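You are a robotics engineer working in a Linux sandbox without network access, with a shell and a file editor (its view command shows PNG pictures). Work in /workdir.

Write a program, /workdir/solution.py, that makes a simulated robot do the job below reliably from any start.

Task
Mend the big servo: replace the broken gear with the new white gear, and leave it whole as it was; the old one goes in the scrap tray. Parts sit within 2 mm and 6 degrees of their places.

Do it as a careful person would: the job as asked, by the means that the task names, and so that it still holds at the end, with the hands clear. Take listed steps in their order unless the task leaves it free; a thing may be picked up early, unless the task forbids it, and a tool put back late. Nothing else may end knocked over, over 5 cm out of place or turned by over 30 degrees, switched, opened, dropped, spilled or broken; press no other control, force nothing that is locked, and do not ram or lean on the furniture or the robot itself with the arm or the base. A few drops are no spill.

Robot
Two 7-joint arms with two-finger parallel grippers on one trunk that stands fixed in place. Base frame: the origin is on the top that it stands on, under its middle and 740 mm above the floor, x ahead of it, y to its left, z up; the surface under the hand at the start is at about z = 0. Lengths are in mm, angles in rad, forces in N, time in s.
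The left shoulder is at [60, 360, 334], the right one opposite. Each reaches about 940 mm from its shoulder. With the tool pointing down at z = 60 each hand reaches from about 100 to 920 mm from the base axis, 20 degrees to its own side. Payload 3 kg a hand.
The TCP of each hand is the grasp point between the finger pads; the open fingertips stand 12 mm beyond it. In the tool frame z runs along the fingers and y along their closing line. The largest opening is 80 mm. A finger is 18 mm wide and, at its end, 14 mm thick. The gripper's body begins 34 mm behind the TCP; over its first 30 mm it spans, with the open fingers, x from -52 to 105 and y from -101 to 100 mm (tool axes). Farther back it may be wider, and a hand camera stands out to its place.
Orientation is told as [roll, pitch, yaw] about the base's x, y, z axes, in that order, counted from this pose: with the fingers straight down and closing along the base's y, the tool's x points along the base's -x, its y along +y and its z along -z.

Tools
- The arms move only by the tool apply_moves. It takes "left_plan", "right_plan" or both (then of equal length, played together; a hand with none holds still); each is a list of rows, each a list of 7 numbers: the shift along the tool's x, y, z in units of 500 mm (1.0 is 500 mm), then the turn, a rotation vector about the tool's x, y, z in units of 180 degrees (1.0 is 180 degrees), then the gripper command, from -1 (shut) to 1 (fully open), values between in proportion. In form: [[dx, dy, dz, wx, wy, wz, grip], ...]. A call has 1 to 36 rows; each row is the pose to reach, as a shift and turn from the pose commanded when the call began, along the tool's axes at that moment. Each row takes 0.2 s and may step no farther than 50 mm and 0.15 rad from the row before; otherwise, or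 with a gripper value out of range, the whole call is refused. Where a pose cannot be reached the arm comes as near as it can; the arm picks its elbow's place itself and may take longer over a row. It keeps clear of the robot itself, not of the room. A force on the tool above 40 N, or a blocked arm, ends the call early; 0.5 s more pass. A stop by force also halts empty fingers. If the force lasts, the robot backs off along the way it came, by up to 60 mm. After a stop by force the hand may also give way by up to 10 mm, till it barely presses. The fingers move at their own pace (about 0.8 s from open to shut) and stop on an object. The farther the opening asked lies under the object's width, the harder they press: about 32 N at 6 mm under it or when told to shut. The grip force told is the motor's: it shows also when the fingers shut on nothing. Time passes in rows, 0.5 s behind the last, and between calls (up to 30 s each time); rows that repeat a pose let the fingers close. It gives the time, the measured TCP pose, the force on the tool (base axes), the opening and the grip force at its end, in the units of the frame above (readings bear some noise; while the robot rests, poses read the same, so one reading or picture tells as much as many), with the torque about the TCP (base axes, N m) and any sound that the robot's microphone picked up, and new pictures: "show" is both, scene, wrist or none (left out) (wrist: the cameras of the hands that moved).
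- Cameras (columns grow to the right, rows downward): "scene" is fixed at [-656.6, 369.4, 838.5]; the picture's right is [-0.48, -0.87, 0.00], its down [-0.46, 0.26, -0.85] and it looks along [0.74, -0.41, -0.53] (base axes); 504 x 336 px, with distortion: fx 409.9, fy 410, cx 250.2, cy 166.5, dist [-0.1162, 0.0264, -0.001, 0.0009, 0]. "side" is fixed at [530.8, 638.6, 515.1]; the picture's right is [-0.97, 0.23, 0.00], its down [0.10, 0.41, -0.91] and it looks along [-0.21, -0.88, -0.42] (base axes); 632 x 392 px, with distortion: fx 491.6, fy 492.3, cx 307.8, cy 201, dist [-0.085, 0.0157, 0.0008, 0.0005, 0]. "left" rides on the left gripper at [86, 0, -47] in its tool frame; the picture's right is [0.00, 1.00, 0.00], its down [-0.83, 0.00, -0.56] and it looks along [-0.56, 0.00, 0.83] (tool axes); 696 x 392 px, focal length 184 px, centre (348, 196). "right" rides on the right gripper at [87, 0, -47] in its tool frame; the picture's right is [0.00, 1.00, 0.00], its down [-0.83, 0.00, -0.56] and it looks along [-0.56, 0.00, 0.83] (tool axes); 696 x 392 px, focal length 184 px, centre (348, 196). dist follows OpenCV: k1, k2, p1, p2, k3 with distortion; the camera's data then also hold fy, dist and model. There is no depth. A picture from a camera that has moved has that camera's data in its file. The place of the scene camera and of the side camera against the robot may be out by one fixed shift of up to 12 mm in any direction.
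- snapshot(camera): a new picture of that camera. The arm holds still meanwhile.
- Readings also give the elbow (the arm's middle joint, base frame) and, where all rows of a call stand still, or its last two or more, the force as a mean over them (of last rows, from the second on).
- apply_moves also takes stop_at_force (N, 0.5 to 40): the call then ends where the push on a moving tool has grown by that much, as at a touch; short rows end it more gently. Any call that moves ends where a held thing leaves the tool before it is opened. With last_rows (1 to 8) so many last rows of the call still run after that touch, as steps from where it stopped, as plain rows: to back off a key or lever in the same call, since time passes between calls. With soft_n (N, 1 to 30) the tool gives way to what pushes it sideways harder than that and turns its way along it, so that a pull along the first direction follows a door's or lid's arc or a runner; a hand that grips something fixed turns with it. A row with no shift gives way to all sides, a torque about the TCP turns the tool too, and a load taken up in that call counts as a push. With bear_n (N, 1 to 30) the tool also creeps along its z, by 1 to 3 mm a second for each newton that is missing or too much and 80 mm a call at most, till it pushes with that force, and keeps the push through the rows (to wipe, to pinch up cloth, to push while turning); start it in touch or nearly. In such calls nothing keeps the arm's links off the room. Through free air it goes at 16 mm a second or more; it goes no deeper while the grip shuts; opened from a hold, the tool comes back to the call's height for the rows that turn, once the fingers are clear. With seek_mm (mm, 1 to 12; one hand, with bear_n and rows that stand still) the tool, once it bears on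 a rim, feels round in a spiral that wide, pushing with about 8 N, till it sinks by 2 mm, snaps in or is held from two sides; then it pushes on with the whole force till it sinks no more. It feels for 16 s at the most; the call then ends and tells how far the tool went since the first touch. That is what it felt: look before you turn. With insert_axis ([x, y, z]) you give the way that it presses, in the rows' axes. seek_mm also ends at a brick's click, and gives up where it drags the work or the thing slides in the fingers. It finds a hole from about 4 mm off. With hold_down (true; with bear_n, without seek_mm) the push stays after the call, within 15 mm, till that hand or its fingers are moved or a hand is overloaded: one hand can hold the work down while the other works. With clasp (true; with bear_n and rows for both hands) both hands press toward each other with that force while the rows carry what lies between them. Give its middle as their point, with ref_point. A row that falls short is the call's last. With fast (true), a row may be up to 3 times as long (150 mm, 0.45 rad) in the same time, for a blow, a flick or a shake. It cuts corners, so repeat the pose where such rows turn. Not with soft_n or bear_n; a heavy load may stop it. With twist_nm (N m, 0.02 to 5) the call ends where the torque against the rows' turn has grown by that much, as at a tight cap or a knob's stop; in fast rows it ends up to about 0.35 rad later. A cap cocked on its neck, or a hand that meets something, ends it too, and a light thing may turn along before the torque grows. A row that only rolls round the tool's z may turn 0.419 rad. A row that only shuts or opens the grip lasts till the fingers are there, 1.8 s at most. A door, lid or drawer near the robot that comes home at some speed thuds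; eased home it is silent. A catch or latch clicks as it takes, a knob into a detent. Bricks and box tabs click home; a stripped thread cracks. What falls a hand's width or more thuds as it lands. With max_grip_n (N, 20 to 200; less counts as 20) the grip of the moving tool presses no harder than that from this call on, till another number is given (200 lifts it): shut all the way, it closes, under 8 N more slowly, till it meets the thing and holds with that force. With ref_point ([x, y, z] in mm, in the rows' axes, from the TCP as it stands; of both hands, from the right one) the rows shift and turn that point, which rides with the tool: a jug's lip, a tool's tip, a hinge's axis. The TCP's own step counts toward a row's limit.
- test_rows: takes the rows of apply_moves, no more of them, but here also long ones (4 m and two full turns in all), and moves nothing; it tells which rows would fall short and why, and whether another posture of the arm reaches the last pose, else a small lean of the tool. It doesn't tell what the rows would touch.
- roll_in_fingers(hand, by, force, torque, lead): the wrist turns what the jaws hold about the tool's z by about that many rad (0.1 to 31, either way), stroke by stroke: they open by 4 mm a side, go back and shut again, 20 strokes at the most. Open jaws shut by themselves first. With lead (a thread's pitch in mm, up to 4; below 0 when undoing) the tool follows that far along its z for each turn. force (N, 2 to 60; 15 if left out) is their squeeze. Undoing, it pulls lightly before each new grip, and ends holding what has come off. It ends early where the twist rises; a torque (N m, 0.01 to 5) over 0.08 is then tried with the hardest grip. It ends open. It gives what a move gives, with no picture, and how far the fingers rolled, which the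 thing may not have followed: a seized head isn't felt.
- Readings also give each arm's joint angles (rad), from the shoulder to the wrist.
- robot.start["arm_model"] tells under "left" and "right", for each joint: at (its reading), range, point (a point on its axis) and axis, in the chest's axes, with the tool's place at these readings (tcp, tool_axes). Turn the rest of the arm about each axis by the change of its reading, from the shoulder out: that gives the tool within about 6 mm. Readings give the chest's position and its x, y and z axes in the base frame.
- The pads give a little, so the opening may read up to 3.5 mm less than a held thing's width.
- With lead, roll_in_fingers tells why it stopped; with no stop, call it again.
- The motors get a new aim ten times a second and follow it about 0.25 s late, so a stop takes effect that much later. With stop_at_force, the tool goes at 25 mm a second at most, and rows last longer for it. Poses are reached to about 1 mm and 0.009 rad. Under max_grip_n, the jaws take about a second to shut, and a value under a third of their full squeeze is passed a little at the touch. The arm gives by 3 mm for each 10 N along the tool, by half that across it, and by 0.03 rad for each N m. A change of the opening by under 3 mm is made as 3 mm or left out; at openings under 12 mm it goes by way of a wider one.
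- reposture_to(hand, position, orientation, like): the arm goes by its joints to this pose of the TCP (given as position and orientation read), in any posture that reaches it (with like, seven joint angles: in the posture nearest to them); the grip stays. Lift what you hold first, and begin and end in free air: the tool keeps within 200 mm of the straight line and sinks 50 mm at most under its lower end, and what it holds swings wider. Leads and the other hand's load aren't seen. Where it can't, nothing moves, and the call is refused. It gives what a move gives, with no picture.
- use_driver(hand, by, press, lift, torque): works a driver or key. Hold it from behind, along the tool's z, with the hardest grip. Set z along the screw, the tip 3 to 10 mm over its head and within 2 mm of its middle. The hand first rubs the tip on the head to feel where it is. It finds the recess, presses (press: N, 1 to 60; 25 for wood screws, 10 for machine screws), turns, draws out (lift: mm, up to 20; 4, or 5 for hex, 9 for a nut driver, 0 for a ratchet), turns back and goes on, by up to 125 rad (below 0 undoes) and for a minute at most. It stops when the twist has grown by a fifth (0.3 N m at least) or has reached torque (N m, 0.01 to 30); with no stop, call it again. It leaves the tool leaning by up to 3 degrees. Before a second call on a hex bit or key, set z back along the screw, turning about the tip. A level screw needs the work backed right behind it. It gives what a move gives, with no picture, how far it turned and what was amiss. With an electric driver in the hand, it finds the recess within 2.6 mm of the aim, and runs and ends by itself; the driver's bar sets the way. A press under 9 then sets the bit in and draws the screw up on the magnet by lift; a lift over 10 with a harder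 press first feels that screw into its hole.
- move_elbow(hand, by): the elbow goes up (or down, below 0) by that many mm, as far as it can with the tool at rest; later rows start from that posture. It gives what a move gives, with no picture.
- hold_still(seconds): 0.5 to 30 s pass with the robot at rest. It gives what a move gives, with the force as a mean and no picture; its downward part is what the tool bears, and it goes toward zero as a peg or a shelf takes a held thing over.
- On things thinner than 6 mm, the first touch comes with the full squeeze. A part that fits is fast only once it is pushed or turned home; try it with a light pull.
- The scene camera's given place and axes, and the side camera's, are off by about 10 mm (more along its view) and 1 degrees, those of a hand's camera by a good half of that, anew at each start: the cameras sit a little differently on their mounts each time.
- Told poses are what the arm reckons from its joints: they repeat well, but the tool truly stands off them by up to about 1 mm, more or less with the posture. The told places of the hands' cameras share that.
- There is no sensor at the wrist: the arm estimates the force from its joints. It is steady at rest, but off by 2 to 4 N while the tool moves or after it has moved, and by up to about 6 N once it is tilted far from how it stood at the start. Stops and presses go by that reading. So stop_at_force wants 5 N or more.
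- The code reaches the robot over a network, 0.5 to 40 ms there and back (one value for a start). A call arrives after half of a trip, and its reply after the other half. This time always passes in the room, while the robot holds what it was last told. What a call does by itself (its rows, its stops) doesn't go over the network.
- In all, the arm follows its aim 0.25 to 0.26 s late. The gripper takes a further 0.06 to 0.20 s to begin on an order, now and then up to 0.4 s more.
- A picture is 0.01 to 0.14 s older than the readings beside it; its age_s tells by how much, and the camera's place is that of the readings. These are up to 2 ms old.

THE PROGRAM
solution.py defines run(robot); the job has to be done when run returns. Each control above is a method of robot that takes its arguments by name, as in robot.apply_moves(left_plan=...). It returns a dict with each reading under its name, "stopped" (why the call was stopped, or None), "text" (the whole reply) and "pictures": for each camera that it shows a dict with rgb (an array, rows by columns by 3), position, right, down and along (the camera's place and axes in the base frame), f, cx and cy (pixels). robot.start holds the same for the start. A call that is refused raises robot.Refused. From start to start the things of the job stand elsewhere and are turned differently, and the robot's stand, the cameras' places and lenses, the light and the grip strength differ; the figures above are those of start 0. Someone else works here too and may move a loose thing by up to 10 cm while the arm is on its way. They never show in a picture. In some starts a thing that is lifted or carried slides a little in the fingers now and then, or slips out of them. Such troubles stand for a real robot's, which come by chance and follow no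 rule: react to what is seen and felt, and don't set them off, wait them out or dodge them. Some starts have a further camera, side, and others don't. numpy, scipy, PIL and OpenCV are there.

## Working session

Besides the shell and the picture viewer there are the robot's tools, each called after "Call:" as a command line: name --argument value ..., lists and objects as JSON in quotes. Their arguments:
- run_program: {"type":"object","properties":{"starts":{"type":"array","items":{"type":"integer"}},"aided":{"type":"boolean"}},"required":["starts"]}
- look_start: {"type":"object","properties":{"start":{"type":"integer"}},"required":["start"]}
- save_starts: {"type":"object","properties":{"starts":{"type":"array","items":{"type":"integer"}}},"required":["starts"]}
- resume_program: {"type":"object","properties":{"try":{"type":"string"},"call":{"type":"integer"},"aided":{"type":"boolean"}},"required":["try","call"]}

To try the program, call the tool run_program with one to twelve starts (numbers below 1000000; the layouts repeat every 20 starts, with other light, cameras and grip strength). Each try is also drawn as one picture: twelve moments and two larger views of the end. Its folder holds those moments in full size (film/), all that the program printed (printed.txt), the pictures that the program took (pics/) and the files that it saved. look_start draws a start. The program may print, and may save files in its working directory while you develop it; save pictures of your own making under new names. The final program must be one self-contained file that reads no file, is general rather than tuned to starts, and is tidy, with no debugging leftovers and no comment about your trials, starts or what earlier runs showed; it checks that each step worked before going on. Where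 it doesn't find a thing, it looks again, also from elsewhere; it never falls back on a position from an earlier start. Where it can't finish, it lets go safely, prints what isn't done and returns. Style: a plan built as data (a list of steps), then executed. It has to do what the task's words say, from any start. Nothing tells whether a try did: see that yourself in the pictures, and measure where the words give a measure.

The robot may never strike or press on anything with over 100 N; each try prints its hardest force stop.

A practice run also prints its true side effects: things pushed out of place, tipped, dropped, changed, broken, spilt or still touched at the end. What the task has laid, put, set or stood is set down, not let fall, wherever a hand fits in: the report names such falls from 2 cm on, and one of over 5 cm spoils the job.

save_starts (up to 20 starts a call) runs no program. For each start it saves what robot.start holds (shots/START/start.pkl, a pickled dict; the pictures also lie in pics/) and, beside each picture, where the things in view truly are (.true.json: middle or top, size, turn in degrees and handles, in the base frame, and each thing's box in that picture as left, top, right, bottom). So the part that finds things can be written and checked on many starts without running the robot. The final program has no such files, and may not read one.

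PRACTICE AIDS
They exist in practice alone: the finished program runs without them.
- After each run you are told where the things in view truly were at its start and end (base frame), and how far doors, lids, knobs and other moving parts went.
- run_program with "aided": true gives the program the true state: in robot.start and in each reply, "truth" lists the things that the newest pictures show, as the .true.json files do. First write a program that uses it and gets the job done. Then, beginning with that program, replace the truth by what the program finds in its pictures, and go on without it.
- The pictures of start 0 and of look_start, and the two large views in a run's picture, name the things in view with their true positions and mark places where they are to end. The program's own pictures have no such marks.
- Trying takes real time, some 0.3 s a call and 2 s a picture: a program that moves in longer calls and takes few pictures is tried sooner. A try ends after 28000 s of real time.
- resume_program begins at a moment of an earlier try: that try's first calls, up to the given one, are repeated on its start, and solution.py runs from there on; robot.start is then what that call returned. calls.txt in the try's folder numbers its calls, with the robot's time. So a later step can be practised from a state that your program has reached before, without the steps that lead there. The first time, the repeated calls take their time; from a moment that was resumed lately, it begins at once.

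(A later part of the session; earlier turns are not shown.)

```bash
cd /workdir; cat src/a_head.py src/b_hand.py
```

```text
"""Mend the big servo: swap its broken gear for the new white one.

The right hand and its camera do the job; the left hand helps where the right one does not reach.
Lengths are in mm, angles in rad, forces in N. A pose is (x, y, z, tilt about x, tilt about y, yaw)
of a thing's underside; an aim is (position, axes) of a hand's tool.
"""
import contextlib
import itertools
import math
from dataclasses import dataclass

import cv2
import numpy as np
from scipy.optimize import least_squares
from scipy.spatial.transform import Rotation

X, Y, Z, TILT_X, TILT_Y, YAW = range(6)
UP = np.array([0.0, 0.0, 1.0])


class Trouble(Exception):
    """A step cannot be finished."""


class Setback(Trouble):
    """A step went wrong, but may be tried again."""


# ---------------------------------------------------------------- geometry

def turn(x=0.0, y=0.0, z=0.0):
    return Rotation.from_rotvec([x, y, z]).as_matrix()


def wrap(angle):
    return (angle + math.pi) % (2 * math.pi) - math.pi


def level_pose(x, y, z=0.0, yaw=0.0):
    return np.array([x, y, z, 0.0, 0.0, yaw])


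def axes_of(pose):
    return turn(pose[TILT_X], pose[TILT_Y]) @ turn(z=pose[YAW])


def placed(points, pose):
    return points @ axes_of(pose).T + pose[:3]


def within(points, pose, size):
    """Which points lie over a rectangle."""
    return (np.abs((points - pose[:3]) @ axes_of(pose))[..., :2] < np.array(size) / 2).all(-1)


def rings(radius, *heights, count=48):
    angle = np.linspace(0, 2 * math.pi, count, endpoint=False)
    return np.vstack([np.c_[radius * np.cos(angle), radius * np.sin(angle), np.full(count, z)] for z in heights])


def lattice(xs, ys, *zs):
    return np.stack(np.meshgrid(xs, ys, zs, indexing="ij"), -1).reshape(-1, 3).astype(float)


def slab(length, width, height, pitch=6.0):
    return lattice(*(np.linspace(-side / 2, side / 2, math.ceil(side / pitch) + 1) for side in (length, width)), height)


def frame(length, width, height):
    points = slab(length, width, height, 4.0)
    return points[(np.abs(points[:, 0]) > length / 2 - 1) | (np.abs(points[:, 1]) > width / 2 - 1)]


def rounded(length, width, radius, height):
    x, y = length / 2 - radius, width / 2 - radius
    return np.vstack([rings(radius, 0, count=16) + corner for corner in lattice((-x, x), (-y, y), height)])


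def grid_round(point, reach, pitch):
    span = np.arange(-reach, reach + pitch / 2, pitch)
    return lattice(span, span, 0).reshape(len(span), len(span), 3) + point


# ---------------------------------------------------------------- the hands

TOOL_DOWN = np.diag([-1.0, 1.0, -1.0])
FINGERTIP = 12.0                            # beyond the tool's point
CAMERA = np.array([87.0, 0.0, -47.0])       # in the tool's axes
CORNERS = np.vstack([lattice((-52, 52), (-101, 101), -34), lattice(105, (-35, 35), -34)])   # of the gripper's body
WIDEST, GRIP_FORCE = 80.0, 40
WRIST_HEIGHT = 207.0                        # behind the tool's point
NEAREST, FARTHEST = 270.0, 770.0            # of the wrist from the shoulder
SIDE_ROOM, FRONT_ROOM = 145.0, 605.0        # how far an arm may stand out beside and ahead of its shoulder
REST = np.array([480.0, 0.0, 120.0])        # of the tool from the shoulder
MEETING = np.array([305.0, 0.0, 220.0])     # where one hand passes a part to the other
BALL = 55.0                                 # radius of the balls that stand for the elbow and the wrist
ROOM = 10.0                                 # kept round a hand on its way


def pointing(yaw, lean=0.0):
    """Tool axes that close across the given yaw; a lean above 0 lifts the camera's side."""
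    return turn(z=yaw) @ turn(y=lean) @ TOOL_DOWN


def yaw_of(axes):
    return math.atan2(-axes[0, 1], axes[1, 1])


def raised(aim, by):
    return aim[0] + by * UP, aim[1]


def backed(aim, by):
    return aim[0] - by * aim[1][:, Z], aim[1]


def top_of(aims):
    return max(position[Z] for position, _ in aims)


class Arm:
    """The joints and links of one arm, after the robot's own model of them."""

    def __init__(self, model, chest):
        self.zero, self.limits = np.array(model["at"]), np.array(model["range"])
        self.points, self.hinges = np.array(model["point"]) + chest, np.array(model["axis"])
        self.tool = np.array(model["tcp"]) + chest, np.array(model["tool_axes"]).T

    def skeleton(self, joints):
        """A point on the axis of each joint, these axes, and the tool's aim."""
        place, axes, points, hinges = np.zeros(3), np.eye(3), [], []
        spins = Rotation.from_rotvec(self.hinges * (joints - self.zero)[:, None]).as_matrix()
        for spin, point, hinge in zip(spins, self.points, self.hinges):
            points.append(place + axes @ point)
            hinges.append(axes @ hinge)
            place, axes = place + axes @ (point - spin @ point), axes @ spin
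        return np.array(points), np.array(hinges), (place + axes @ self.tool[0], axes @ self.tool[1])

    def follow(self, joints, aims, swivel=True):
        """The joint angles at each aim, each time with the least change; the upper arm may be kept from swivelling."""
        for position, axes in aims:
            for _ in range(6):
                points, hinges, tool = self.skeleton(joints)
                miss = np.r_[(position - tool[0]) / 1000, Rotation.from_matrix(axes @ tool[1].T).as_rotvec()]
                if np.linalg.norm(miss) < 0.002:
                    break
                rates = np.c_[np.cross(hinges, tool[0] - points) / 1000, hinges].T * [1, 1, swivel, 1, 1, 1, 1]
                joints = joints + rates.T @ np.linalg.solve(rates @ rates.T + 1e-3 * np.eye(6), miss)
            yield joints

    def to_upright(self, joints, aim):
        """The postures, a short step apart, that bring the elbow into the arm's plane while the tool stays."""
        count = round(abs(joints[2]) / 0.25 + 0.3)
        step = joints[2] / max(count, 1) * np.array([1, 0, -1, 0, 0, 0, 0])
        postures = [joints]
        for _ in range(count):
            postures += self.follow(postures[-1] + step, [aim], swivel=False)
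        return postures

    def at_ease(self, joints, points=()):
        """Whether a posture is nearly upright, off the joints' stops, not about to flip the wrist over, and clear of
        the walls and of some points."""
        (shoulder, _, _, elbow, _, wrist, _), hinges, (position, axes) = self.skeleton(joints)
        balls = np.array([elbow + 57 * hinges[3], elbow - 57 * hinges[3], (elbow + 2 * wrist) / 3,
                          wrist, wrist - 60 * hinges[5]])
        outward = np.array([1, np.sign(shoulder[Y]), 0])
        outline = np.vstack([balls + BALL * outward, position + CORNERS @ axes.T])
        return abs(joints[2]) < 0.7 and ((joints[:, None] - self.limits) * [1, -1] > 0.02).all() \
            and (abs(joints[4]) < 1.4 or joints[5] > 0.4) \
            and (((outline - shoulder) * outward)[:, :2] < [FRONT_ROOM, SIDE_ROOM]).all() \
            and np.linalg.norm(balls[:, None] - np.reshape(points, (-1, 3)), axis=-1).min(initial=1000) > BALL + ROOM


class Hand:
    """One arm with its gripper and its camera."""

    def __init__(self, robot, side):
        self.robot, self.side, self.reply = robot, side, robot.start
        self.outward = 1 if side == "left" else -1
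        self.arm = Arm(robot.start["arm_model"][side], robot.start["chest position"])
        self.shoulder = self.arm.points[0, :2]
        self.resting = self.arm.points[0] + REST, pointing(0)
        self.hanging = MEETING, pointing(-self.outward)
        self.facing = MEETING, turn(x=-self.outward * math.pi / 2) @ pointing(-math.pi / 4)     # jaws crosswise
        self.opening = min(WIDEST, self.width)
        self.aim = self.position, self.axes
        self.mount = np.zeros(6)    # shift and turn of the camera from its told place
        self.heard = ""

    @property
    def position(self):
        return np.array(self.reply[self.side + "_position"], float)

    @property
    def axes(self):
        return Rotation.from_euler("xyz", self.reply[self.side + "_orientation"]).as_matrix() @ TOOL_DOWN

    @property
    def joints(self):
        return np.array(self.reply[self.side + "_joint angles"], float)

    @property
    def force(self):
        return np.array(self.reply[self.side + "_contact_force"], float)

    @property
    def width(self):
        return self.reply[self.side + "_gripper_width"]

    def polar(self, position, axes):
        """Radius and bearing from the shoulder, height, and the wrist's turn from the middle of its range."""
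        x, y = position[:2] - self.shoulder
        bearing = math.atan2(y, x)
        return np.array([math.hypot(x, y), bearing, position[2],
                         wrap(yaw_of(axes) - bearing + self.outward * math.pi / 4)])

    def across(self, pose):
        """The yaw at which the hand closes across a thing with its wrist most at ease."""
        return min(pose[YAW] + np.array([0, math.pi]), key=lambda yaw: abs(self.polar(pose[:3], pointing(yaw))[3]))

    def leeway(self, point):
        """How far a point lies inside the area that the wrist can work over."""
        x, y = point[:2] - self.shoulder
        radius = math.hypot(x, y)
        return min(radius - NEAREST, FARTHEST - radius, FRONT_ROOM - 90 - x, SIDE_ROOM - 110 - self.outward * y)

    def comfortable(self, aim):
        """A quick judgement of whether the arm can work at an aim."""
        wrist = backed(aim, WRIST_HEIGHT)[0]
        return self.leeway(wrist) > 0 and abs(self.polar(wrist, aim[1])[3]) < 2.75

    def drawn_in(self, aim):
        """The aim at the same bearing that takes least room: near the shoulder, with the narrow side outward."""
        bearing = self.polar(*aim)[1]
        inner = self.shoulder + (NEAREST + 40) * np.array([math.cos(bearing), math.sin(bearing)])
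        return np.r_[inner, aim[0][Z]], turn(z=wrap(2 * (bearing - yaw_of(aim[1]))) / 2) @ aim[1]

    def path(self, start, goal, step):
        """Aims on the way to the goal: round the shoulder, and never past the wrist's stop."""
        first = self.polar(*start)
        change = self.polar(*goal) - first
        spin = change[1] + change[3]
        tip = Rotation.from_matrix(turn(z=-spin) @ goal[1] @ start[1].T).as_rotvec()
        length = math.hypot(change[0], change[2], change[1] * (first[0] + max(change[0], 0)))
        count = max(1, math.ceil(length / step), math.ceil((abs(spin) + np.linalg.norm(tip)) / 0.13))
        aims = []
        for share in np.arange(1, count + 1) / count:
            radius, bearing, z, _ = first + share * change
            position = np.r_[self.shoulder + radius * np.array([math.cos(bearing), math.sin(bearing)]), z]
            aims.append((position, turn(z=share * spin) @ turn(*share * tip) @ start[1]))
        return aims

    def rows(self, aims):
        position, axes = self.aim
        rows, last = [], np.zeros(3)
        for place, facing in aims:
            spin = Rotation.from_matrix(axes.T @ facing).as_rotvec()
            if np.linalg.norm(spin - last) > math.pi:    # past half a turn
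                spin *= 1 - 2 * math.pi / np.linalg.norm(spin)
            rows.append(np.r_[(place - position) @ axes / 500, spin / math.pi, 2 * self.opening / WIDEST - 1].tolist())
            last = spin
        return {self.side + "_plan": rows}

    def reaches(self, aims, points):
        """Whether the arm can pass through some aims, clear of some points and of the robot itself."""
        aims = aims[::-1][::math.ceil(len(aims) / 34)][::-1]
        postures = self.arm.follow(self.arm.to_upright(self.joints, self.aim)[-1], [self.aim, *aims], swivel=False)
        eases = [self.arm.at_ease(joints, points) for joints in postures]
        try:
            return eases[-1] and eases == sorted(eases) \
                and "every row is in reach" in self.robot.test_rows(**self.rows(aims))["text"]
        except self.robot.Refused:
            return False

    def play(self, aims, **limits):
        self.reply = self.robot.apply_moves(**self.rows(aims), **limits)
        self.heard += self.reply["text"]
        arrived = not self.reply["stopped"] and "out of reach" not in self.reply["text"] \
            and np.linalg.norm(aims[-1][0] - self.position) < 14
        self.aim = aims[-1] if arrived else (self.position, self.axes)
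        return arrived

    def easy_stretch(self, aims):
        """How many of the aims the arm passes before its elbow has drifted too far."""
        return len(list(itertools.takewhile(self.arm.at_ease, self.arm.follow(self.joints, aims))))

    def raise_elbow(self):
        position, axes = self.aim
        orientation = Rotation.from_matrix(axes @ TOOL_DOWN).as_euler("xyz")
        with contextlib.suppress(self.robot.Refused):
            for joints in self.arm.to_upright(self.joints, self.aim)[1:]:
                self.reply = self.robot.reposture_to(hand=self.side, position=position.tolist(),
                                                     orientation=orientation.tolist(), like=joints.tolist())

    def travel(self, aims):
        """Pass through some aims. False if the arm was stopped or fell short."""
        while aims:
            if not self.easy_stretch(aims[:1]):
                self.raise_elbow()
            count = max(1, self.easy_stretch(aims[:16]))
            if not self.play(aims[:count]):
                return False
            aims = aims[count:]
        return True

    def tip_to(self, goal):
        """Go straight to an aim at which the tool is tipped quite differently."""
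        position, axes = self.aim
        spin = Rotation.from_matrix(goal[1] @ axes.T).as_rotvec()
        return self.travel([(position + share * (goal[0] - position), turn(*share * spin) @ axes)
                            for share in np.arange(1, 31) / 30])

    def move(self, goal, step, **limits):
        aims = self.path(self.aim, goal, step)
        return all(self.play(aims[first:first + 22], **limits) for first in range(0, len(aims), 22))

    def rise(self, by, step=12.0):
        return self.move(raised(self.aim, by), step)

    def settle(self, goal):
        """Go to an aim close by in free air, and make up for what the joints stick."""
        arrived = self.move((self.aim[0] + goal[0] - self.position, goal[1] @ self.axes.T @ self.aim[1]), 3.0)
        for _ in range(4):
            miss = goal[0] - self.position
            if not arrived or (np.abs(miss[:2]).max() < 0.2 and abs(miss[2]) < 0.4):
                break
            arrived = self.move((self.aim[0] + 0.8 * miss, self.aim[1]), 3.0)
        return arrived

    def lower(self, z):
        """Let the tool down in short steps until it is at z or something bears it; gives the height left."""
        sag, lag = self.position[Z] - self.aim[0][Z], 0.0
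        while self.aim[0][Z] + sag > z + 0.1 or lag > 1.4:
            moved = self.rise(-1.0 if lag > 1 else max(-2.1, z - sag - self.aim[0][Z]), step=0.71)
            height = self.position[Z]
            lag = height - self.aim[0][Z] - sag
            if not moved or lag > 2.4:
                self.rise(lag)
                return height - z
        return 0.0

    def relax(self):
        """Stop pushing on what is held."""
        self.move((self.position, self.axes), 3.0)

    def set_jaws(self, opening):
        opening = min(opening, WIDEST)
        if opening != self.opening:
            self.opening = opening
            self.play([self.aim] * 3, max_grip_n=GRIP_FORCE)

    def look(self):
        return View(self.robot.snapshot(camera=self.side)["pictures"][self.side], self)
```

```bash
cd /workdir; cat src/d_things.py
```

```text
# ---------------------------------------------------------------- the things

PIN_TOP, SHAFT_TOP, MIDDLE_PIN = 70.5, 86.0, 19.0
LEAFLET_WIDTH, LEAFLET_HEIGHT = 420.0, 265.0
MAT_SIZE, MAT_TOP = (160.0, 150.0), 6.0
TRAY_FLOOR_SIZE, TRAY_FLOOR = (88.0, 68.0), 4.0

# Shapes, as points. The servo and its parts are reckoned from their pin holes, x toward the servo's far end.
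TO_MIDDLE = np.array([17.0, 0.0, 0.0])
DISC = rings(17, 4, 10)
GEAR = np.vstack([rings(12.8, 0, 4, count=24), rings(6, 10, count=12)])
OUTPUT_GEAR = np.vstack([rings(12.8, 0, 5, count=24), rings(9, 11, count=12), rings(4, 24, count=8)])
COVER = np.vstack([slab(64, 32, 29), slab(84, 28, 3)]) + TO_MIDDLE
CASE = np.vstack([np.vstack([slab(122, 64, 10), slab(88, 36, 28), slab(64, 32, 48)]) + TO_MIDDLE,
                  GEAR + [MIDDLE_PIN, 0, 48], lattice((0, MIDDLE_PIN), 0, PIN_TOP)])
TRAY = np.vstack([rounded(100, 80, 8, 20), rounded(92, 72, 6, 0)])
TRAY_WALL = np.vstack([frame(100, 80, 20), frame(90, 70, 12)])
MAT = np.vstack([frame(*MAT_SIZE, MAT_TOP)] + [np.vstack([rings(7, 14, count=16), 19 * UP]) + post
                                               for post in lattice((-56.5, 0, 56.5), (-50, 0, 50), 0)])
LEAFLET = np.array([[x, y, np.interp(x, (0, 130, 150, 205), (0, LEAFLET_HEIGHT + 3, LEAFLET_HEIGHT + 3, 0))]
                    for x in np.arange(0, 206, 5) for y in np.linspace(-0.52, 0.52, 32) * LEAFLET_WIDTH])
ROBOT = np.vstack([rings(70, 50, count=24)] + [rings(95, 50, count=24) + [45, y, 0] for y in (-360, 360)])

# Weights of red, green and blue that make a part stand out.
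GREYNESS, WHITENESS, COOLNESS, WARMTH, REDNESS, BLUENESS = np.array(
    [[0.33, 0.34, 0.33], [0, 0.3, 0.7], [-0.5, 0.5, 1], [1, 0.3, -0.6], [1, -1.6, 0.6], [-1.5, 0, 1.5]])
RIM, SMEARED_RIM, PIN_HOLE = Mark(3, (12.8,), 0.9), Mark(3, (13,), 0.6), Mark(10, (-1.9,), 0.5)
BEARING = Mark(11, (-5.5, 6.6, -7.8, 9), 0.4, 0.46)

# Light and dark points that tell how a part is turned.
DISC_HOLES = np.vstack([rings(radius, 10, count=8) for radius in (10.5, 14)])
DISC_PATTERN = DISC_HOLES @ turn(z=math.pi / 8), DISC_HOLES
COVER_PATTERN = tuple(lattice(np.arange(10, 46, 1.5), np.outer((-1, 1), ys), 29) for ys in ((14, 15.3), (16.7, 18)))


@dataclass(frozen=True)
class Grip:
    width: float        # between the jaws
    height: float       # of the tool's point over the underside
    along: float = 0.0
    skew: float = 0.0   # from across the part


PINION, WHEEL, UPTURNED_WHEEL = Grip(10.5, 17.1), Grip(24.5, 10.0), Grip(24.5, 14.0)
COVER_GRIPS = Grip(31.4, 24, 17), Grip(31.4, 24, -3), Grip(31.4, 24, 37), Grip(63.4, 28, 17, math.pi / 2)


@dataclass(eq=False)
class Part:
    name: str
    shape: np.ndarray
    weights: np.ndarray
    marks: tuple            # the wide one first, the exact one last
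    grip: Grip
    seat: float             # height of its underside on the servo
    entry: float = PIN_TOP  # height of its underside at which it meets its pin or shaft
    pin: float = 0.0        # along the servo
    snaps: bool = False
    other_grips: tuple = () # for where the usual one has no room
    boxy: bool = False      # can only be held square to its sides
    pattern: tuple = None
    underside: tuple = None     # marks that show only when it lies upside down
    seated: bool = True
    upturned: bool = False
    home: np.ndarray = None
    pose: np.ndarray = None

    @property
    def tilted(self):
        return self.pose[[TILT_X, TILT_Y]].any()

    @property
    def askew(self):
        """Whether it has fallen on the servo, where it may lie tipped."""
        return self.pose[Z] > 40 and (self.pose != self.home).any()


def make_parts():
    return {part.name: part for part in (
        Part("disc", DISC, REDNESS, (Mark(7, (17,), 0.9), Mark(10, (-1.2,), 0.5)), Grip(33, 14), 79, SHAFT_TOP,
             snaps=True, pattern=DISC_PATTERN, underside=(Mark(3, (17,), 0.9), Mark(10, (-4.1, 7), 0.4))),
        Part("cover", COVER, BLUENESS, (Mark(29, (-5.4,), 0.7),), COVER_GRIPS[0], 48, SHAFT_TOP,
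             snaps=True, other_grips=COVER_GRIPS[1:], boxy=True, pattern=COVER_PATTERN),
        Part("output gear", OUTPUT_GEAR, GREYNESS, (BEARING,), Grip(8.3, 25), 62),
        Part("brass gear", GEAR, WARMTH, (RIM, PIN_HOLE), PINION, 57.5, pin=MIDDLE_PIN),
        Part("broken gear", GEAR, COOLNESS, (SMEARED_RIM, PIN_HOLE), PINION, 53),
        Part("white gear", GEAR, WHITENESS, (RIM, PIN_HOLE), PINION, 53, seated=False))}


def heading(views, part, pose):
    """The yaw at which a part's pattern shows best; of those that look alike, the one nearest to the pose's."""
    span = 180 if part.boxy else 22.5
    yaws = pose[YAW] + np.radians(np.arange(-span, span, 0.5))
    light, dark = (np.array([points @ turn(z=yaw).T for yaw in yaws]) + pose[:3] for points in part.pattern)
    contrast = sum((view.lightness(light, part.weights) - view.lightness(dark, part.weights)).mean(1) for view in views)
    return peak(contrast[:, None], yaws[:, None, None])[0][0]


def likeliest(view, part, middle, reach, ruled_out):
    """The level pose round a point, and at its height, that looks most like a part, and its score."""
    grid = grid_round(middle, reach, 0.6)
    scores = [view.mark_scores(grid + mark.height * UP, mark, part.weights) for mark in part.marks]
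    scores = np.mean(scores[:1] + [cv2.dilate(score, np.ones((11, 11))) for score in scores[1:]], 0)
    top = part.marks[-1].height
    for point in ruled_out:
        scores[np.linalg.norm(grid + top * UP - view.in_line(point, middle[Z] + top), axis=-1) < 8] = 0
    point, score = peak(scores, grid)
    return score, level_pose(*point, yaw=part.pose[YAW])


def middles_of(views, marks, weights, guess):
    """The middle of each mark, from close views; none if one of them does not show near the guess."""
    near, reach, middles = [guess[:3] + marks[0].height * UP] * len(views), 10.0, []
    for mark in marks:
        tries = [[view.find_mark(mark, weights, view.in_line(point, guess[Z] + mark.height + lift), reach)
                  for view, point in zip(views, near)] for lift in (0, 7, -7)]
        found = max(tries, key=lambda found: min(score for _, score in found))
        near, reach = [point for point, _ in found], 7.0
        middle, miss = crossing(views, near)
        if min(score for _, score in found) < 0.55 or miss > 1.5:
            return []
        middles.append(middle)
    return middles


def measure(views, part, guess):
    """The pose of a part from close views and whether it lies upside down, or None if it is not near the guess."""
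    underside = middles_of(views, part.underside, part.weights, guess) if part.underside else []
    middles = underside or middles_of(views, part.marks, part.weights, guess)
    if not middles or middles[-1][Z] < part.marks[-1].height - 6:
        return None
    pose, upturned = level_pose(0, 0, yaw=guess[YAW]), bool(underside)
    if part.grip is PINION:
        x, y, z = (middles[1] - middles[0]) / (PIN_HOLE.height - RIM.height)
        upturned = z < 0.5
        if math.hypot(x, y) > 0.17 and not upturned:
            pose[[TILT_X, TILT_Y]] = -y, x
    pose[:3] = middles[-1] - axes_of(pose)[:, 2] * part.marks[-1].height
    if part.pattern:
        pose[YAW] = heading(views, part, pose)
    return pose, upturned


def clearance(points, aim, opening, hold=None):
    """The least distance between some points and the hand, with what it holds and all that lies behind it."""
    jaw = opening / 2
    blocks = [(-9, 9, jaw, jaw + 14, FINGERTIP), (-12, 12, jaw, jaw + 28, -8),
              (-52, 52, -101, 101, -34), (0, 105, -35, 35, -34)]
    if hold is not None:
        blocks.append(hold.block)
    x, y, z = ((points - aim[0]) @ aim[1]).T
    y = np.abs(y)
    least = 1000.0
    for back, front, inner, outer, end in blocks:
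        gaps = np.array([np.maximum(back - x, x - front), np.maximum(inner - y, y - outer), z - end])
        least = np.min(np.linalg.norm(gaps.clip(min=0), axis=0) + gaps.max(0).clip(max=0), initial=least)
    return least


class Hold:
    """How a part sits between the jaws; a tilted one comes level when it is set down."""

    def __init__(self, part, grip, hand):
        self.part, self.grip = part, grip
        self.early = 0.0    # by how much it met something too soon when it was last let down
        self.lean, self.height = math.asin(hand.aim[1][Z, X]), hand.position[Z] - part.pose[Z] + 10 * part.askew
        self.makeshift = grip is not part.grip or part.upturned or part.askew or abs(self.lean) > 0.1   # to move it
        yaw, quarter = part.pose[YAW] - yaw_of(hand.axes), math.pi / 2
        self.axes = pointing(0, self.lean).T @ turn(z=round(yaw / quarter) * quarter if part.boxy else yaw)
        self.offset = (part.pose[:3] - hand.position) @ hand.axes
        self.offset[Y] = -grip.along * self.axes[Y, X]
        x, y, _ = np.abs(part.shape @ self.axes.T + self.offset).max(0)
        self.block = -x, x, -y, y, self.offset[Z] + (6 if self.makeshift else 0)

    def aim_for(self, pose):
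        axes = axes_of(pose) @ self.axes.T
        return pose[:3] - axes @ self.offset, axes

    def pose_at(self, aim):
        x, y, _ = aim[1] @ self.axes[:, 0]
        return level_pose(*aim[0] + aim[1] @ self.offset, yaw=math.atan2(y, x))
```

```bash
cd /workdir; sed -n 1,330p src/e_job.py
```

```text
# ---------------------------------------------------------------- the job

OVERVIEW_HEIGHT = LEAFLET_HEIGHT + FINGERTIP + 15
OVERVIEWS = [(400, -130, math.pi / 2), (300, -30, 0.0), (250, 90, 0.0), (290, 200, math.pi / 2)]    # x, y, yaw
OVERVIEW_SHIFTS = [(0, 0), (-30, 35), (25, -25)]     # for looking again from elsewhere
OTHER = {"left": "right", "right": "left"}
HOVER = 35.0        # over a grip; this clears any loose part
LOW_CARRY = 135.0   # a height of the tool that lifts any part over the servo

# Looks at the disc that fix the camera's mount: turn of the wrist, and where the disc lies in the tool's axes.
MOUNT_LOOKS = [(0, (65, 0, 80)), (0, (45, 45, 35)), (1.0, (70, -30, 45)), (1.0, (0, 0, 28)), (0, (0, 0, 28)),
               (0, (45, -45, 35)), (-1.2, (0, 0, 28)), (-1.2, (70, 30, 45)), (0, (87, 0, 45))]
SWINGS = (0, 0.5, -0.5, 1.0, -1.0, 1.6, -1.6, 2.1, -2.1, 2.6, -2.6, math.pi)
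FEELS = ((0, 0), (0.9, 0), (-0.9, 0), (0, 0.9), (0, -0.9), (1.9, 0), (-1.9, 0))    # round a pin, along and across
LEANS = (0.45, -0.25, 0.7)
LOOKS = ((0, 0.2), (0.45, 0.1), (0.2, -0.2), (0.45, -0.3), (0, 0.6))    # lean of the tool, slant of the line of sight


class Job:
    def __init__(self, robot):
        self.hands = {side: Hand(robot, side) for side in ("right", "left")}
        self.hand = self.hands["right"]
        self.parts = make_parts()
        self.fixed = {"robot": ROBOT}
        self.servo = self.tray = self.mat = self.leaflet = self.bare = self.working_yaw = None
        self.hold = None
        self.shifts = itertools.cycle(OVERVIEW_SHIFTS)

    # -------- getting about

    def others(self, *parts):
        """All but the given parts, as far as it is known where they lie."""
        return [other for other in self.parts.values() if other.pose is not None and other not in parts]

    def obstacles(self, but=None):
        lying = self.others(but, self.hold and self.hold.part)
        return np.vstack([*self.fixed.values(), *(placed(part.shape, part.pose) for part in lying)])

    def room(self, points, aim):
        return clearance(points, aim, self.hand.opening, self.hold)

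    def route(self, *stops):
        """Aims from the hand by way of some stops to the last one, no higher than they have to be to clear things."""
        hand, points = self.hand, self.obstacles()
        start, goal = hand.aim, stops[-1]
        lowest = min(start[0][Z], goal[0][Z])
        stops = [(np.r_[position[:2], lowest], axes) for position, axes in (start, *stops)]
        aims = stops[:1] + [aim for leg in itertools.pairwise(stops) for aim in hand.path(*leg, 25.0)]
        needs = np.array([next((lift for lift in range(0, 300, 8) if self.room(points, raised(aim, lift)) > ROOM), 300)
                          for aim in aims], float)
        needs = np.maximum(needs, np.maximum(np.r_[needs[1:], 0], np.r_[0, needs[:-1]]))
        needs[[0, -1]] = np.maximum(needs[[0, -1]], [start[0][Z] - lowest, goal[0][Z] - lowest])
        index = np.arange(len(aims))
        aims = [raised(aim, (needs - 25 * np.abs(index - i)).max()) for i, aim in enumerate(aims)]
        return hand.path(start, aims[0], 25.0) + aims[1:] + hand.path(aims[-1], goal, 25.0)

    def routes(self, goal):
        """The direct route, after one nearer the shoulder if that keeps a load lower; then one that turns the hand
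        over the servo, where it has room."""
        direct = self.route(goal)
        if self.hold and top_of(direct) > LOW_CARRY:
            nearer = self.route(*(self.hand.drawn_in(direct[len(direct) * i // 10]) for i in (3, 7)), goal)
            if top_of(nearer) < top_of(direct) - 20:
                yield nearer
        yield direct
        if self.servo is not None:
            yield self.route(*((self.servo[:3] + [30, 30, 0], aim[1]) for aim in (self.hand.aim, goal)), goal)

    def way(self, *goals):
        """A route that the arm can follow to the first goal and on through the others, or None."""
        hand = self.hand
        if not all(hand.comfortable(goal) for goal in goals):
            return None
        onward = [aim for leg in itertools.pairwise(goals) for aim in hand.path(*leg, 25.0)]
        leaflet = self.fixed.get("leaflet", ())
        return next((aims for aims in self.routes(goals[0]) if hand.reaches(aims + onward, leaflet)), None)

    def can_sink_to(self, aim):
        return self.way(raised(aim, HOVER), aim) is not None

    def go(self, goal):
        arrived = self.hand.travel(self.way(goal) or self.route(goal))
        self.check_hold()
        if not arrived:
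            raise Setback(f"the {self.hand.side} hand was stopped on its way")

    def use(self, side):
        if self.hand.side != side:
            self.rest()
            self.hand = self.hands[side]

    def rest(self):
        self.go(self.hand.resting)

    def natural_yaw(self, part, pose):
        """The yaw at which the right hand takes a part that lies so, to put it back turned as it was."""
        return self.working_yaw + pose[YAW] - part.home[YAW]

    # -------- learning the bench

    def survey(self):
        for hand in self.hands.values():
            hand.mount = np.zeros(6)
            hand.rise(max(0, OVERVIEW_HEIGHT - hand.aim[0][Z]))
        self.hand = self.hands["left"]
        self.use("right")
        shift = np.array([*next(self.shifts), OVERVIEW_HEIGHT])
        views = [self.look_from((shift + [x, y, 0], pointing(yaw))) for x, y, yaw in OVERVIEWS]
        self.find_servo(views)
        self.learn_mount(views)
        self.mat, self.bare = find_mat(views), bare_reach(views)
        if self.mat is None or not self.find_tray(views):
            raise Setback("the mat or the tray is not in sight")
        self.fixed["mat"] = placed(MAT, self.mat)

    def in_the_open(self, points, shadow=0.0):
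        """Which points of the table are not behind the leaflet, nor in a shadow that widens behind it."""
        x, y, _ = np.moveaxis((points - self.leaflet[:3]) @ axes_of(self.leaflet), -1, 0)
        return (x < -4) | (np.abs(y) > LEAFLET_WIDTH / 2 + shadow * x)

    def place_leaflet(self, views):
        self.leaflet = find_leaflet(views)
        if self.leaflet is None:
            raise Setback("the leaflet is not in sight")
        self.fixed["leaflet"] = placed(LEAFLET, self.leaflet)

    def tinted(self, view, tint, least, most):
        return patches((tint.strength(view.sample(TABLE)) > 0) & self.in_the_open(TABLE, 1.2), least, most)[:1]

    def find_servo(self, views):
        disc = self.parts["disc"]
        self.place_leaflet(views)
        spots = [view.in_line(patch.mean(0), disc.seat + 8) for view in views
                 for patch in self.tinted(view, RED, 900, 3500)]
        if len(spots) < 2:
            raise Setback("the servo is not in sight")
        guess = level_pose(*np.median(spots, 0)[:2], disc.seat)
        self.place_servo(views, fit_mount(self.hand, sightings(views, DISC, guess, RED, 25), DISC, guess)[0])
        self.place_leaflet(views)

    def place_servo(self, views, disc_pose):
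        disc, cover = self.parts["disc"], self.parts["cover"]
        x, y = disc_pose[:2]
        self.servo = level_pose(x, y, yaw=heading(views, cover, level_pose(x, y, cover.seat)))
        self.fixed["servo"], self.working_yaw = placed(CASE, self.servo), self.hand.across(self.servo)
        for part in self.parts.values():
            part.home = level_pose(*placed(np.array([part.pin, 0, part.seat]), self.servo), self.servo[YAW])
            if part is disc:
                part.home[YAW] = heading(views, disc, part.home)
            if part.seated:
                part.pose = part.home

    def learn_mount(self, overviews):
        hand, pose = self.hand, self.parts["disc"].pose
        seen, views, misfit = sightings(overviews, DISC, pose, RED, 25), [], math.inf
        for swing, offset in MOUNT_LOOKS:
            axes = pointing(self.working_yaw + swing)
            goal = pose[:3] + 10 * UP - axes @ offset, axes
            if self.room(self.obstacles(), goal) > ROOM and self.way(goal):
                views.append(self.look_from(goal))
                seen += sightings(views[-1:], DISC, pose, RED, 35)
                pose, misfit = fit_mount(hand, seen, DISC, pose)
        if len(views) < 3 or len(seen) < 5 or misfit > 1:
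            raise Setback("the camera does not get a clear sight of the disc")
        self.place_servo(views, pose)

    def find_tray(self, views):
        found = [patch for view in views for patch in self.tinted(view, ORANGE, 4000, 16000)]
        guess = box_round(max(found, key=len)) if found else None
        seen = sightings(views, TRAY, guess, ORANGE, 15) if found else []
        if seen:
            self.tray = min((fit_pose(seen, TRAY, guess + level_pose(0, 0, yaw=yaw), (X, Y, YAW))
                             for yaw in (0, math.pi / 2)), key=lambda fit: fit[1])[0]
            self.fixed["tray"] = placed(TRAY_WALL, self.tray)
        return bool(seen)

    def find_new(self, name):
        part = self.parts[name]
        part.pose = level_pose(*self.mat[:2], MAT_TOP, part.home[YAW])
        self.locate(part, expected=False)

    # -------- finding parts

    def look_from(self, aim):
        self.go(aim)
        return self.hand.look()

    def look_down(self, point, yaw, heights, shifts=(0,)):
        """Views from over a point, shifted sideways; none if the hand cannot get there."""
        points = np.vstack([self.obstacles(), ROBOT + 300 * UP])
        for (lean, slant), height, swing in itertools.product(LOOKS, heights, SWINGS):
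            axes = pointing(yaw + swing, lean)
            camera = point + turn(z=yaw + swing) @ [-slant * height, 0, height]
            goals = [(camera + axes @ ([0, shift * height, 0] - CAMERA), axes) for shift in shifts]
            if all(self.room(points, goal) > ROOM for goal in goals) and self.way(*goals):
                try:
                    return [self.look_from(goal) for goal in goals]
                except Setback:
                    if self.hand.reply["stopped"]:
                        raise
                    self.recover()  # the arm only fell short; another aim may do
        return []

    def inspect(self, part, guess, swing=0.0):
        """Look closely where a part may lie. True if it is there; its pose is then known."""
        for _ in range(2):
            top = guess[:3] + part.marks[-1].height * UP
            views = self.look_down(top, self.natural_yaw(part, guess) + swing, (95, 120, 150), (-0.22, 0.22))
            found = views and measure(views, part, guess)
            if not found or any(np.linalg.norm(other.pose[:3] - found[0][:3]) < 12
                                for other in self.others(part) if not other.seated):
                return False
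            part.pose, part.upturned = found
            if np.linalg.norm(part.pose[:3] - guess[:3]) < 7:
                break
            guess = part.pose
        return True

    def sits(self, part):
        """Whether a part shows on its pin, turned as it was."""
        mark = part.marks[0]
        middle = part.home[:3] + mark.height * UP
        views = self.look_down(middle, self.working_yaw, (95, 120, 150))
        if not views or (part.pattern and abs(wrap(heading(views, part, part.home) - part.home[YAW])) > 0.08):
            return False
        point, score = views[0].find_mark(mark, part.weights, middle, 6)
        return score > 0.5 and np.linalg.norm(point - middle) < 2

    def search(self, part, reach, swing):
        """Look over the table further and further round where a part was last. True once it is found."""
        last = part.pose[:3] * [1, 1, 0]
        ruled_out = [other.pose[:3] + other.marks[-1].height * UP for other in self.others(part)]
        places = grid_round(last, reach, 70).reshape(-1, 3)
        places = places[(places == places.clip(TABLE[0, 0], TABLE[-1, -1])).all(1) & self.in_the_open(places, 1.2)]
        for place in sorted(places, key=lambda place: np.linalg.norm(place - last)):
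            for view in self.look_down(place, self.working_yaw + swing, (110, 150, 180, 210)):
                areas = [(place + z * UP, 160) for z in (0, MAT_TOP + 2)]
                if np.linalg.norm(place[:2] - self.servo[:2]) < 130:
                    areas += [(self.servo[:3] + z * UP, 75) for z in range(24, 90, 8)]
                score, guess = max((likeliest(view, part, *area, ruled_out) for area in areas), key=lambda fit: fit[0])
                scrapped = part.name == "white gear" and within(guess[:3], self.tray, TRAY_FLOOR_SIZE)
                if score > 0.65 and self.in_the_open(guess[:3]) and not scrapped:
                    if self.inspect(part, guess, swing):
                        return True
                    ruled_out.append(guess[:3] + part.marks[-1].height * UP)
        return False

    def locate(self, part, expected=True):
        """Find a loose part: back on its pin, where it was last, near that place, or farther off from another side."""
        self.use("right")
        self.hand.set_jaws(WIDEST)
        if np.linalg.norm(part.pose[:2] - part.home[:2]) < 40 and self.sits(part):
            part.pose, part.seated = part.home, True
        elif not ((expected and self.inspect(part, part.pose)) or self.search(part, 140, 0.0)
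                  or self.search(part, 280, -math.pi / 2)):
            raise Trouble(f"the {part.name} is not to be seen lying flat anywhere")

    # -------- holding

    def check_hold(self):
        if self.hold and self.hand.width < 0.4 * self.hold.grip.width:
            part, under = self.hold.part, self.hold.pose_at(self.hand.aim)
            part.pose, self.hold = level_pose(*under[:2], yaw=under[YAW]), None
            raise Setback(f"the {part.name} slipped from the fingers")

    def ways_to_hold(self, part, leans):
        """Grips on a loose part, each with the tool's yaw and lean and with how unwelcome it is."""
        if part.tilted:
            level = math.atan2(part.pose[TILT_Y], part.pose[TILT_X]) + math.pi / 2
            return [(WHEEL, level + half + skew, 0, 3 * abs(skew))
                    for half in (0, math.pi) for skew in np.arange(-2, 3) / 4]
        grips = [UPTURNED_WHEEL if part.upturned and part.grip is PINION else part.grip, *part.other_grips]
        return [(grip, self.natural_yaw(part, part.pose) + grip.skew + skew, lean,
                 0.5 * abs(skew) + 30 * abs(lean) + 4 * (grip in part.other_grips))
                for grip in grips for lean in leans
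                for skew in np.radians(np.arange(-180, 180, 180 if part.boxy else 15 if lean else 7.5))]

    def choose_grip(self, part, leans):
        """The grip, aim and opening that leave the hand most room round a part; None if it cannot get at it."""
        if part.seated:
            point = placed(np.array([part.grip.along, 0, part.grip.height]), part.pose)
            return part.grip, (point, pointing(self.hand.across(self.servo))), part.grip.width + 12
        points, options = self.obstacles(but=part), []
        points = points[np.linalg.norm(points[:, :2] - part.pose[:2], axis=1) < 300]
        for grip, yaw, lean, cost in self.ways_to_hold(part, leans):
            tip = placed(np.array([grip.along, 0, 2]), part.pose)
            tip[Z] = max(part.pose[Z] + grip.height - FINGERTIP, 2)
            axes = pointing(yaw, lean)
            aim = tip + 2.5 * abs(lean) * UP - axes @ [max(-15 * lean, -4.5), 0, FINGERTIP], axes
            higher = points[points[:, Z] > tip[Z] - 0.5]
            room, gap = max((min(clearance(higher, aim, grip.width + 2 * gap), gap), gap)
                            for gap in (16 if part.askew else 6, 4))
            if room > 0:
                options.append((cost - room, grip, aim, grip.width + 2 * gap))
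        options.sort(key=lambda option: option[0])
        return next(((grip, aim, opening) for _, grip, aim, opening in options if self.can_sink_to(aim)), None)

    def take(self, part, grip, aim, opening):
        """Close on a part and lift it clear."""
        hand = self.hand
        lift = part.entry + 10 - part.seat if part.seated else HOVER
        part.seated = False     # so it is looked for if this fails
        self.go(raised(aim, HOVER))
        hand.set_jaws(opening)
        if not (hand.move(raised(aim, 14), 5.0, stop_at_force=10) and hand.settle(raised(aim, 12))
                and hand.lower(aim[0][Z]) < 2):
            raise Setback(f"the fingers do not get round the {part.name}")
        hand.set_jaws(0)
        if not -2.5 < hand.width - grip.width < (9 if part.askew else 2.5):
            raise Setback(f"the fingers missed the {part.name}")
        self.hold = Hold(part, grip, hand)
        if hand.rise(4, step=1.5):
            hand.rise(lift - 4, step=6)
        self.check_hold()

    def turn_over(self):
        """Pass the held part to the other hand, which takes it from the far side and so the right way up."""
        giver, taker, hold = self.hand, self.hands[OTHER[self.hand.side]], self.hold
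        self.go(giver.hanging)
        taker.set_jaws(hold.grip.width + 20)
        if giver.tip_to(giver.facing):
            goal = giver.position + giver.axes @ [hold.offset[X], 0, FINGERTIP + 1], taker.facing[1]
            if taker.tip_to(backed(goal, 50)) and taker.move(backed(goal, 25), 8.0) and taker.settle(backed(goal, 24)) \
                    and taker.move(backed(taker.aim, -24), 4.0, stop_at_force=10):
                taker.set_jaws(0)
            hold.part.upturned = abs(taker.width - hold.grip.width) > 2.5
            self.hand, leaver = (giver, taker) if hold.part.upturned else (taker, giver)
            leaver.set_jaws(hold.grip.width + 20)
            leaver.move(backed(leaver.aim, 50), 10.0)
            leaver.tip_to(leaver.resting)
```

```bash
cd /workdir; sed -n '331,$p' src/e_job.py
```

```text
        self.hand.tip_to(self.hand.hanging)
        self.check_hold()

    def can_seat(self):
        """Whether the wrist can turn what it holds the right way round for the servo."""
        part = self.hold.part
        return not part.boxy or self.hand.comfortable(self.hold.aim_for(part.home))

    def fetch(self, part, side="right"):
        """End with a part upright in the given hand; the other hand brings it within reach if need be."""
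        for _ in range(4):
            if not part.seated:
                self.locate(part)
            for leans, helper in itertools.product(((0,), LEANS), (side, OTHER[side])):
                self.use(helper)
                choice = self.choose_grip(part, leans)
                if choice:
                    break
            else:
                raise Setback(f"no hand gets at the {part.name}")
            self.take(part, *choice)
            if helper == side and not self.hold.makeshift and self.can_seat():
                return
            self.shun(part.pose)
            if part.upturned and abs(self.hold.lean) < 0.1:
                self.turn_over()
            self.set_down(self.free_spot(self.hands[side]))
        raise Setback(f"the {part.name} does not come to lie level within reach")

    def let_go(self, pose):
        part, width = self.hold.part, self.hold.grip.width
        part.pose, self.hold = pose, None
        self.hand.set_jaws(width + 9)
        self.hand.rise(HOVER)

    def free_spot(self, *hands):
        """An aim that puts the held part on the bare table, well within reach and with room round it."""
        hand, hold, right = self.hand, self.hold, self.hands["right"]
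        points = np.vstack([self.obstacles(), *(placed(part.shape, part.home) for part in self.parts.values())])
        tall, size = points[points[:, Z] > 40], np.ptp(hold.part.shape[:, X]) / 2
        sides = self.fixed["leaflet"][np.abs(LEAFLET[:, Y]) > LEAFLET_WIDTH / 2]
        spots, bare = TABLE[::10, ::10], self.bare[::10, ::10] - size
        usable = (bare > 8) & self.in_the_open(spots, 1.2) & ~within(spots, self.mat, MAT_SIZE)
        options = []
        for spot, plain in zip(spots[usable], bare[usable]):
            apart, from_tall, from_sides = (np.linalg.norm(near[:, :2] - spot[:2], axis=1).min() - size
                                            for near in (points, tall, sides))
            leeway = min(each.leeway(spot) for each in (hand, right, *hands))
            from_left_arm = np.linalg.norm(spot[:2] - self.hands["left"].shoulder)
            ease = min(80, from_tall - 30, 2 * from_sides - 170, leeway - 35, spot[X] - 100, from_left_arm - 190)
            cramp = max(20 - plain, 25 - apart, 30 - from_tall, 30 - leeway)
            cost = 0.07 * np.linalg.norm(spot[:2] - hand.position[:2]) - ease - min(apart, 45) + 200 * (cramp > 0)
            if cramp < 15:
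                options += [(cost + 8 * abs(swing), spot, swing) for swing in SWINGS]
        for _, spot, swing in sorted(options, key=lambda option: option[0]):
            pose = level_pose(*spot, hold.part.home[YAW] + swing)
            pose[:3] = placed(np.array([-hold.part.grip.along, 0, 0]), pose)
            position, axes = hold.aim_for(pose)
            aim = np.r_[position[:2], max(hold.height, FINGERTIP + 0.7)], axes
            again = spot + hold.part.grip.height * UP, pointing(self.natural_yaw(hold.part, pose))
            if right.comfortable(again) and min(clearance(tall, each, WIDEST) for each in (aim, again)) > ROOM \
                    and self.can_sink_to(aim):
                return aim
        raise Trouble(f"there is no free spot for the {hold.part.name}")

    def shun(self, pose):
        """Set nothing down near this place any more."""
        self.bare[np.linalg.norm(TABLE[..., :2] - pose[:2], axis=-1) < 50] = 0

    def set_down(self, aim):
        hand = self.hand
        self.go(raised(aim, HOVER))
        hand.move(raised(aim, 9), 5.0, stop_at_force=10)
        self.check_hold()
        left = hand.position[Z] - aim[0][Z]
        if left < 12:
            left = hand.lower(aim[0][Z])
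        self.check_hold()
        pose = self.hold.pose_at((hand.position, hand.axes))
        if left > 6 and abs(left - self.hold.early) > 2:    # as early as before: it has slid in the fingers
            self.hold.early = left
            self.shun(pose)
            raise Setback(f"something is in the way of the {self.hold.part.name}")
        self.let_go(pose)

    def recover(self):
        """After a setback: get the fingers clear, and empty."""
        hand = self.hand
        if self.hold is None:
            hand.set_jaws(max(hand.opening, hand.width + 14))
        hand.rise(40, step=8)
        hand.raise_elbow()
        self.check_hold()
        if self.hold:
            self.set_down(self.free_spot())

    def unload(self):
        """Where no free spot was found: let what is held down on whatever lies under it."""
        if self.hold:
            self.hand.lower(self.hold.height)
            self.let_go(self.hold.pose_at(self.hand.aim))

    # -------- the steps

    def take_off(self, name):
        part = self.parts[name]
        self.fetch(part)
        self.set_down(self.free_spot())
        self.locate(part)
        if part.seated:
            raise Setback(f"the {name} is still on the servo")

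    def tray_aims(self, part, hand):
        """The aims at which a hand puts a part in the tray, those with most room first."""
        points = self.obstacles(but=part)
        aims = [(point, pointing(self.tray[YAW] + yaw)) for yaw in np.radians(np.arange(0, 360, 15))
                for point in placed(lattice((0, -12, 12), (0, -8, 8), TRAY_FLOOR + part.grip.height), self.tray)]
        rooms = [(clearance(points, aim, part.grip.width + 9), aim) for aim in aims
                 if hand.comfortable(aim) and hand.leeway(aim[0]) > 25]
        return [aim for room, aim in sorted(rooms, key=lambda option: -option[0]) if room > 5]

    def in_tray(self, part):
        """Look where the tray stands, and whether a part lies in it."""
        self.use("right")
        self.hand.set_jaws(WIDEST)
        looks = (self.look_down(self.tray[:3], self.working_yaw + swing, (170, 200), (-0.15, 0.15))
                 for swing in (0, 1.5, -1.5))
        if not any(self.find_tray(views) for views in looks):
            raise Setback("the tray is not in sight")
        if part.seated:
            return False
        self.locate(part)
        return within(part.pose[:3], self.tray, TRAY_FLOOR_SIZE)

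    def scrap(self, name):
        part = self.parts[name]
        if self.in_tray(part):
            return
        self.fetch(part, "right" if self.tray_aims(part, self.hand) else "left")
        aim = next((aim for aim in self.tray_aims(part, self.hand) if self.can_sink_to(aim)), None)
        if aim is None:
            raise Setback("the hand does not reach into the tray")
        self.set_down(aim)
        if not self.in_tray(part):
            raise Setback(f"the {name} is not in the tray")

    def put_on(self, name):
        part, hand = self.parts[name], self.hands["right"]
        self.fetch(part)
        aim = self.hold.aim_for(part.home)
        if not part.boxy and (part.pattern is None or not self.can_sink_to(aim)):
            axes = pointing(self.working_yaw)
            aim = part.home[:3] - axes @ self.hold.offset, axes
        over = raised(aim, part.entry - part.seat + 5)
        self.go(raised(over, 10))
        self.feel_on(part, aim, over)
        hand.relax()
        self.check_hold()
        self.let_go(part.home)
        hand.set_jaws(WIDEST)
        part.seated = self.sits(part)
        if not part.seated:
            raise Setback(f"the {name} does not sit in its place")

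    def feel_on(self, part, aim, over):
        """Lower the held part on its pin, a little to one side or the other where it catches."""
        hand, stops = self.hand, []
        hand.heard = ""
        for along, across in FEELS:
            hand.settle((over[0] + axes_of(self.servo) @ [along, across, 0], over[1]))
            self.check_hold()
            left = hand.lower(aim[0][Z] + (1.5 if part.snaps else 0.3))
            # A part that has slid in the fingers comes home early, but at the same height each time.
            slid = left < min(6.5, part.entry - part.seat - 3) and any(abs(left - stop) < 0.6 for stop in stops)
            if (left < 3.5 or slid) and (not part.snaps or self.press_home()):
                return
            stops.append(left)
            hand.rise(over[0][Z] - hand.position[Z], step=5)
            self.check_hold()
        raise Setback(f"the {part.name} does not go on its pin")

    def press_home(self):
        hand = self.hand
        for _ in range(12):
            if "snap" in hand.heard or hand.force[Z] > 32 or not hand.rise(-1.2, step=0.6):
                break
        return "snap" in hand.heard


PLAN = [
    ("survey the bench", Job.survey),
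    ("find the white gear", Job.find_new, "white gear"),
    ("take the disc off", Job.take_off, "disc"),
    ("take the cover off", Job.take_off, "cover"),
    ("take the output gear off", Job.take_off, "output gear"),
    ("take the brass gear off", Job.take_off, "brass gear"),
    ("put the broken gear in the tray", Job.scrap, "broken gear"),
    ("put the white gear on", Job.put_on, "white gear"),
    ("put the brass gear back", Job.put_on, "brass gear"),
    ("put the output gear back", Job.put_on, "output gear"),
    ("put the cover back", Job.put_on, "cover"),
    ("put the disc back", Job.put_on, "disc"),
    ("see that the broken gear is still in the tray", Job.scrap, "broken gear"),
    ("clear the hands", Job.rest),
]
TRIES = 6


def insist(job, step, arguments):
    """Do a step, and again after each setback."""
    for attempt in range(TRIES):
        try:
            if attempt:
                job.recover()
            return step(job, *arguments)
        except Setback as setback:
            print("setback:", setback)
    raise Trouble("too many setbacks")


def run(robot):
    job = Job(robot)
    for index, (title, step, *arguments) in enumerate(PLAN):
        try:
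            insist(job, step, arguments)
        except Exception as trouble:    # whatever the cause, end with the hands empty and clear
            print(f"Stopped: {trouble}. Not done:", "; ".join(title for title, *_ in PLAN[index:]))
            for last_step in (job.recover, job.unload, job.rest):
                    last_step()
            return
    print("The servo is mended.")
```

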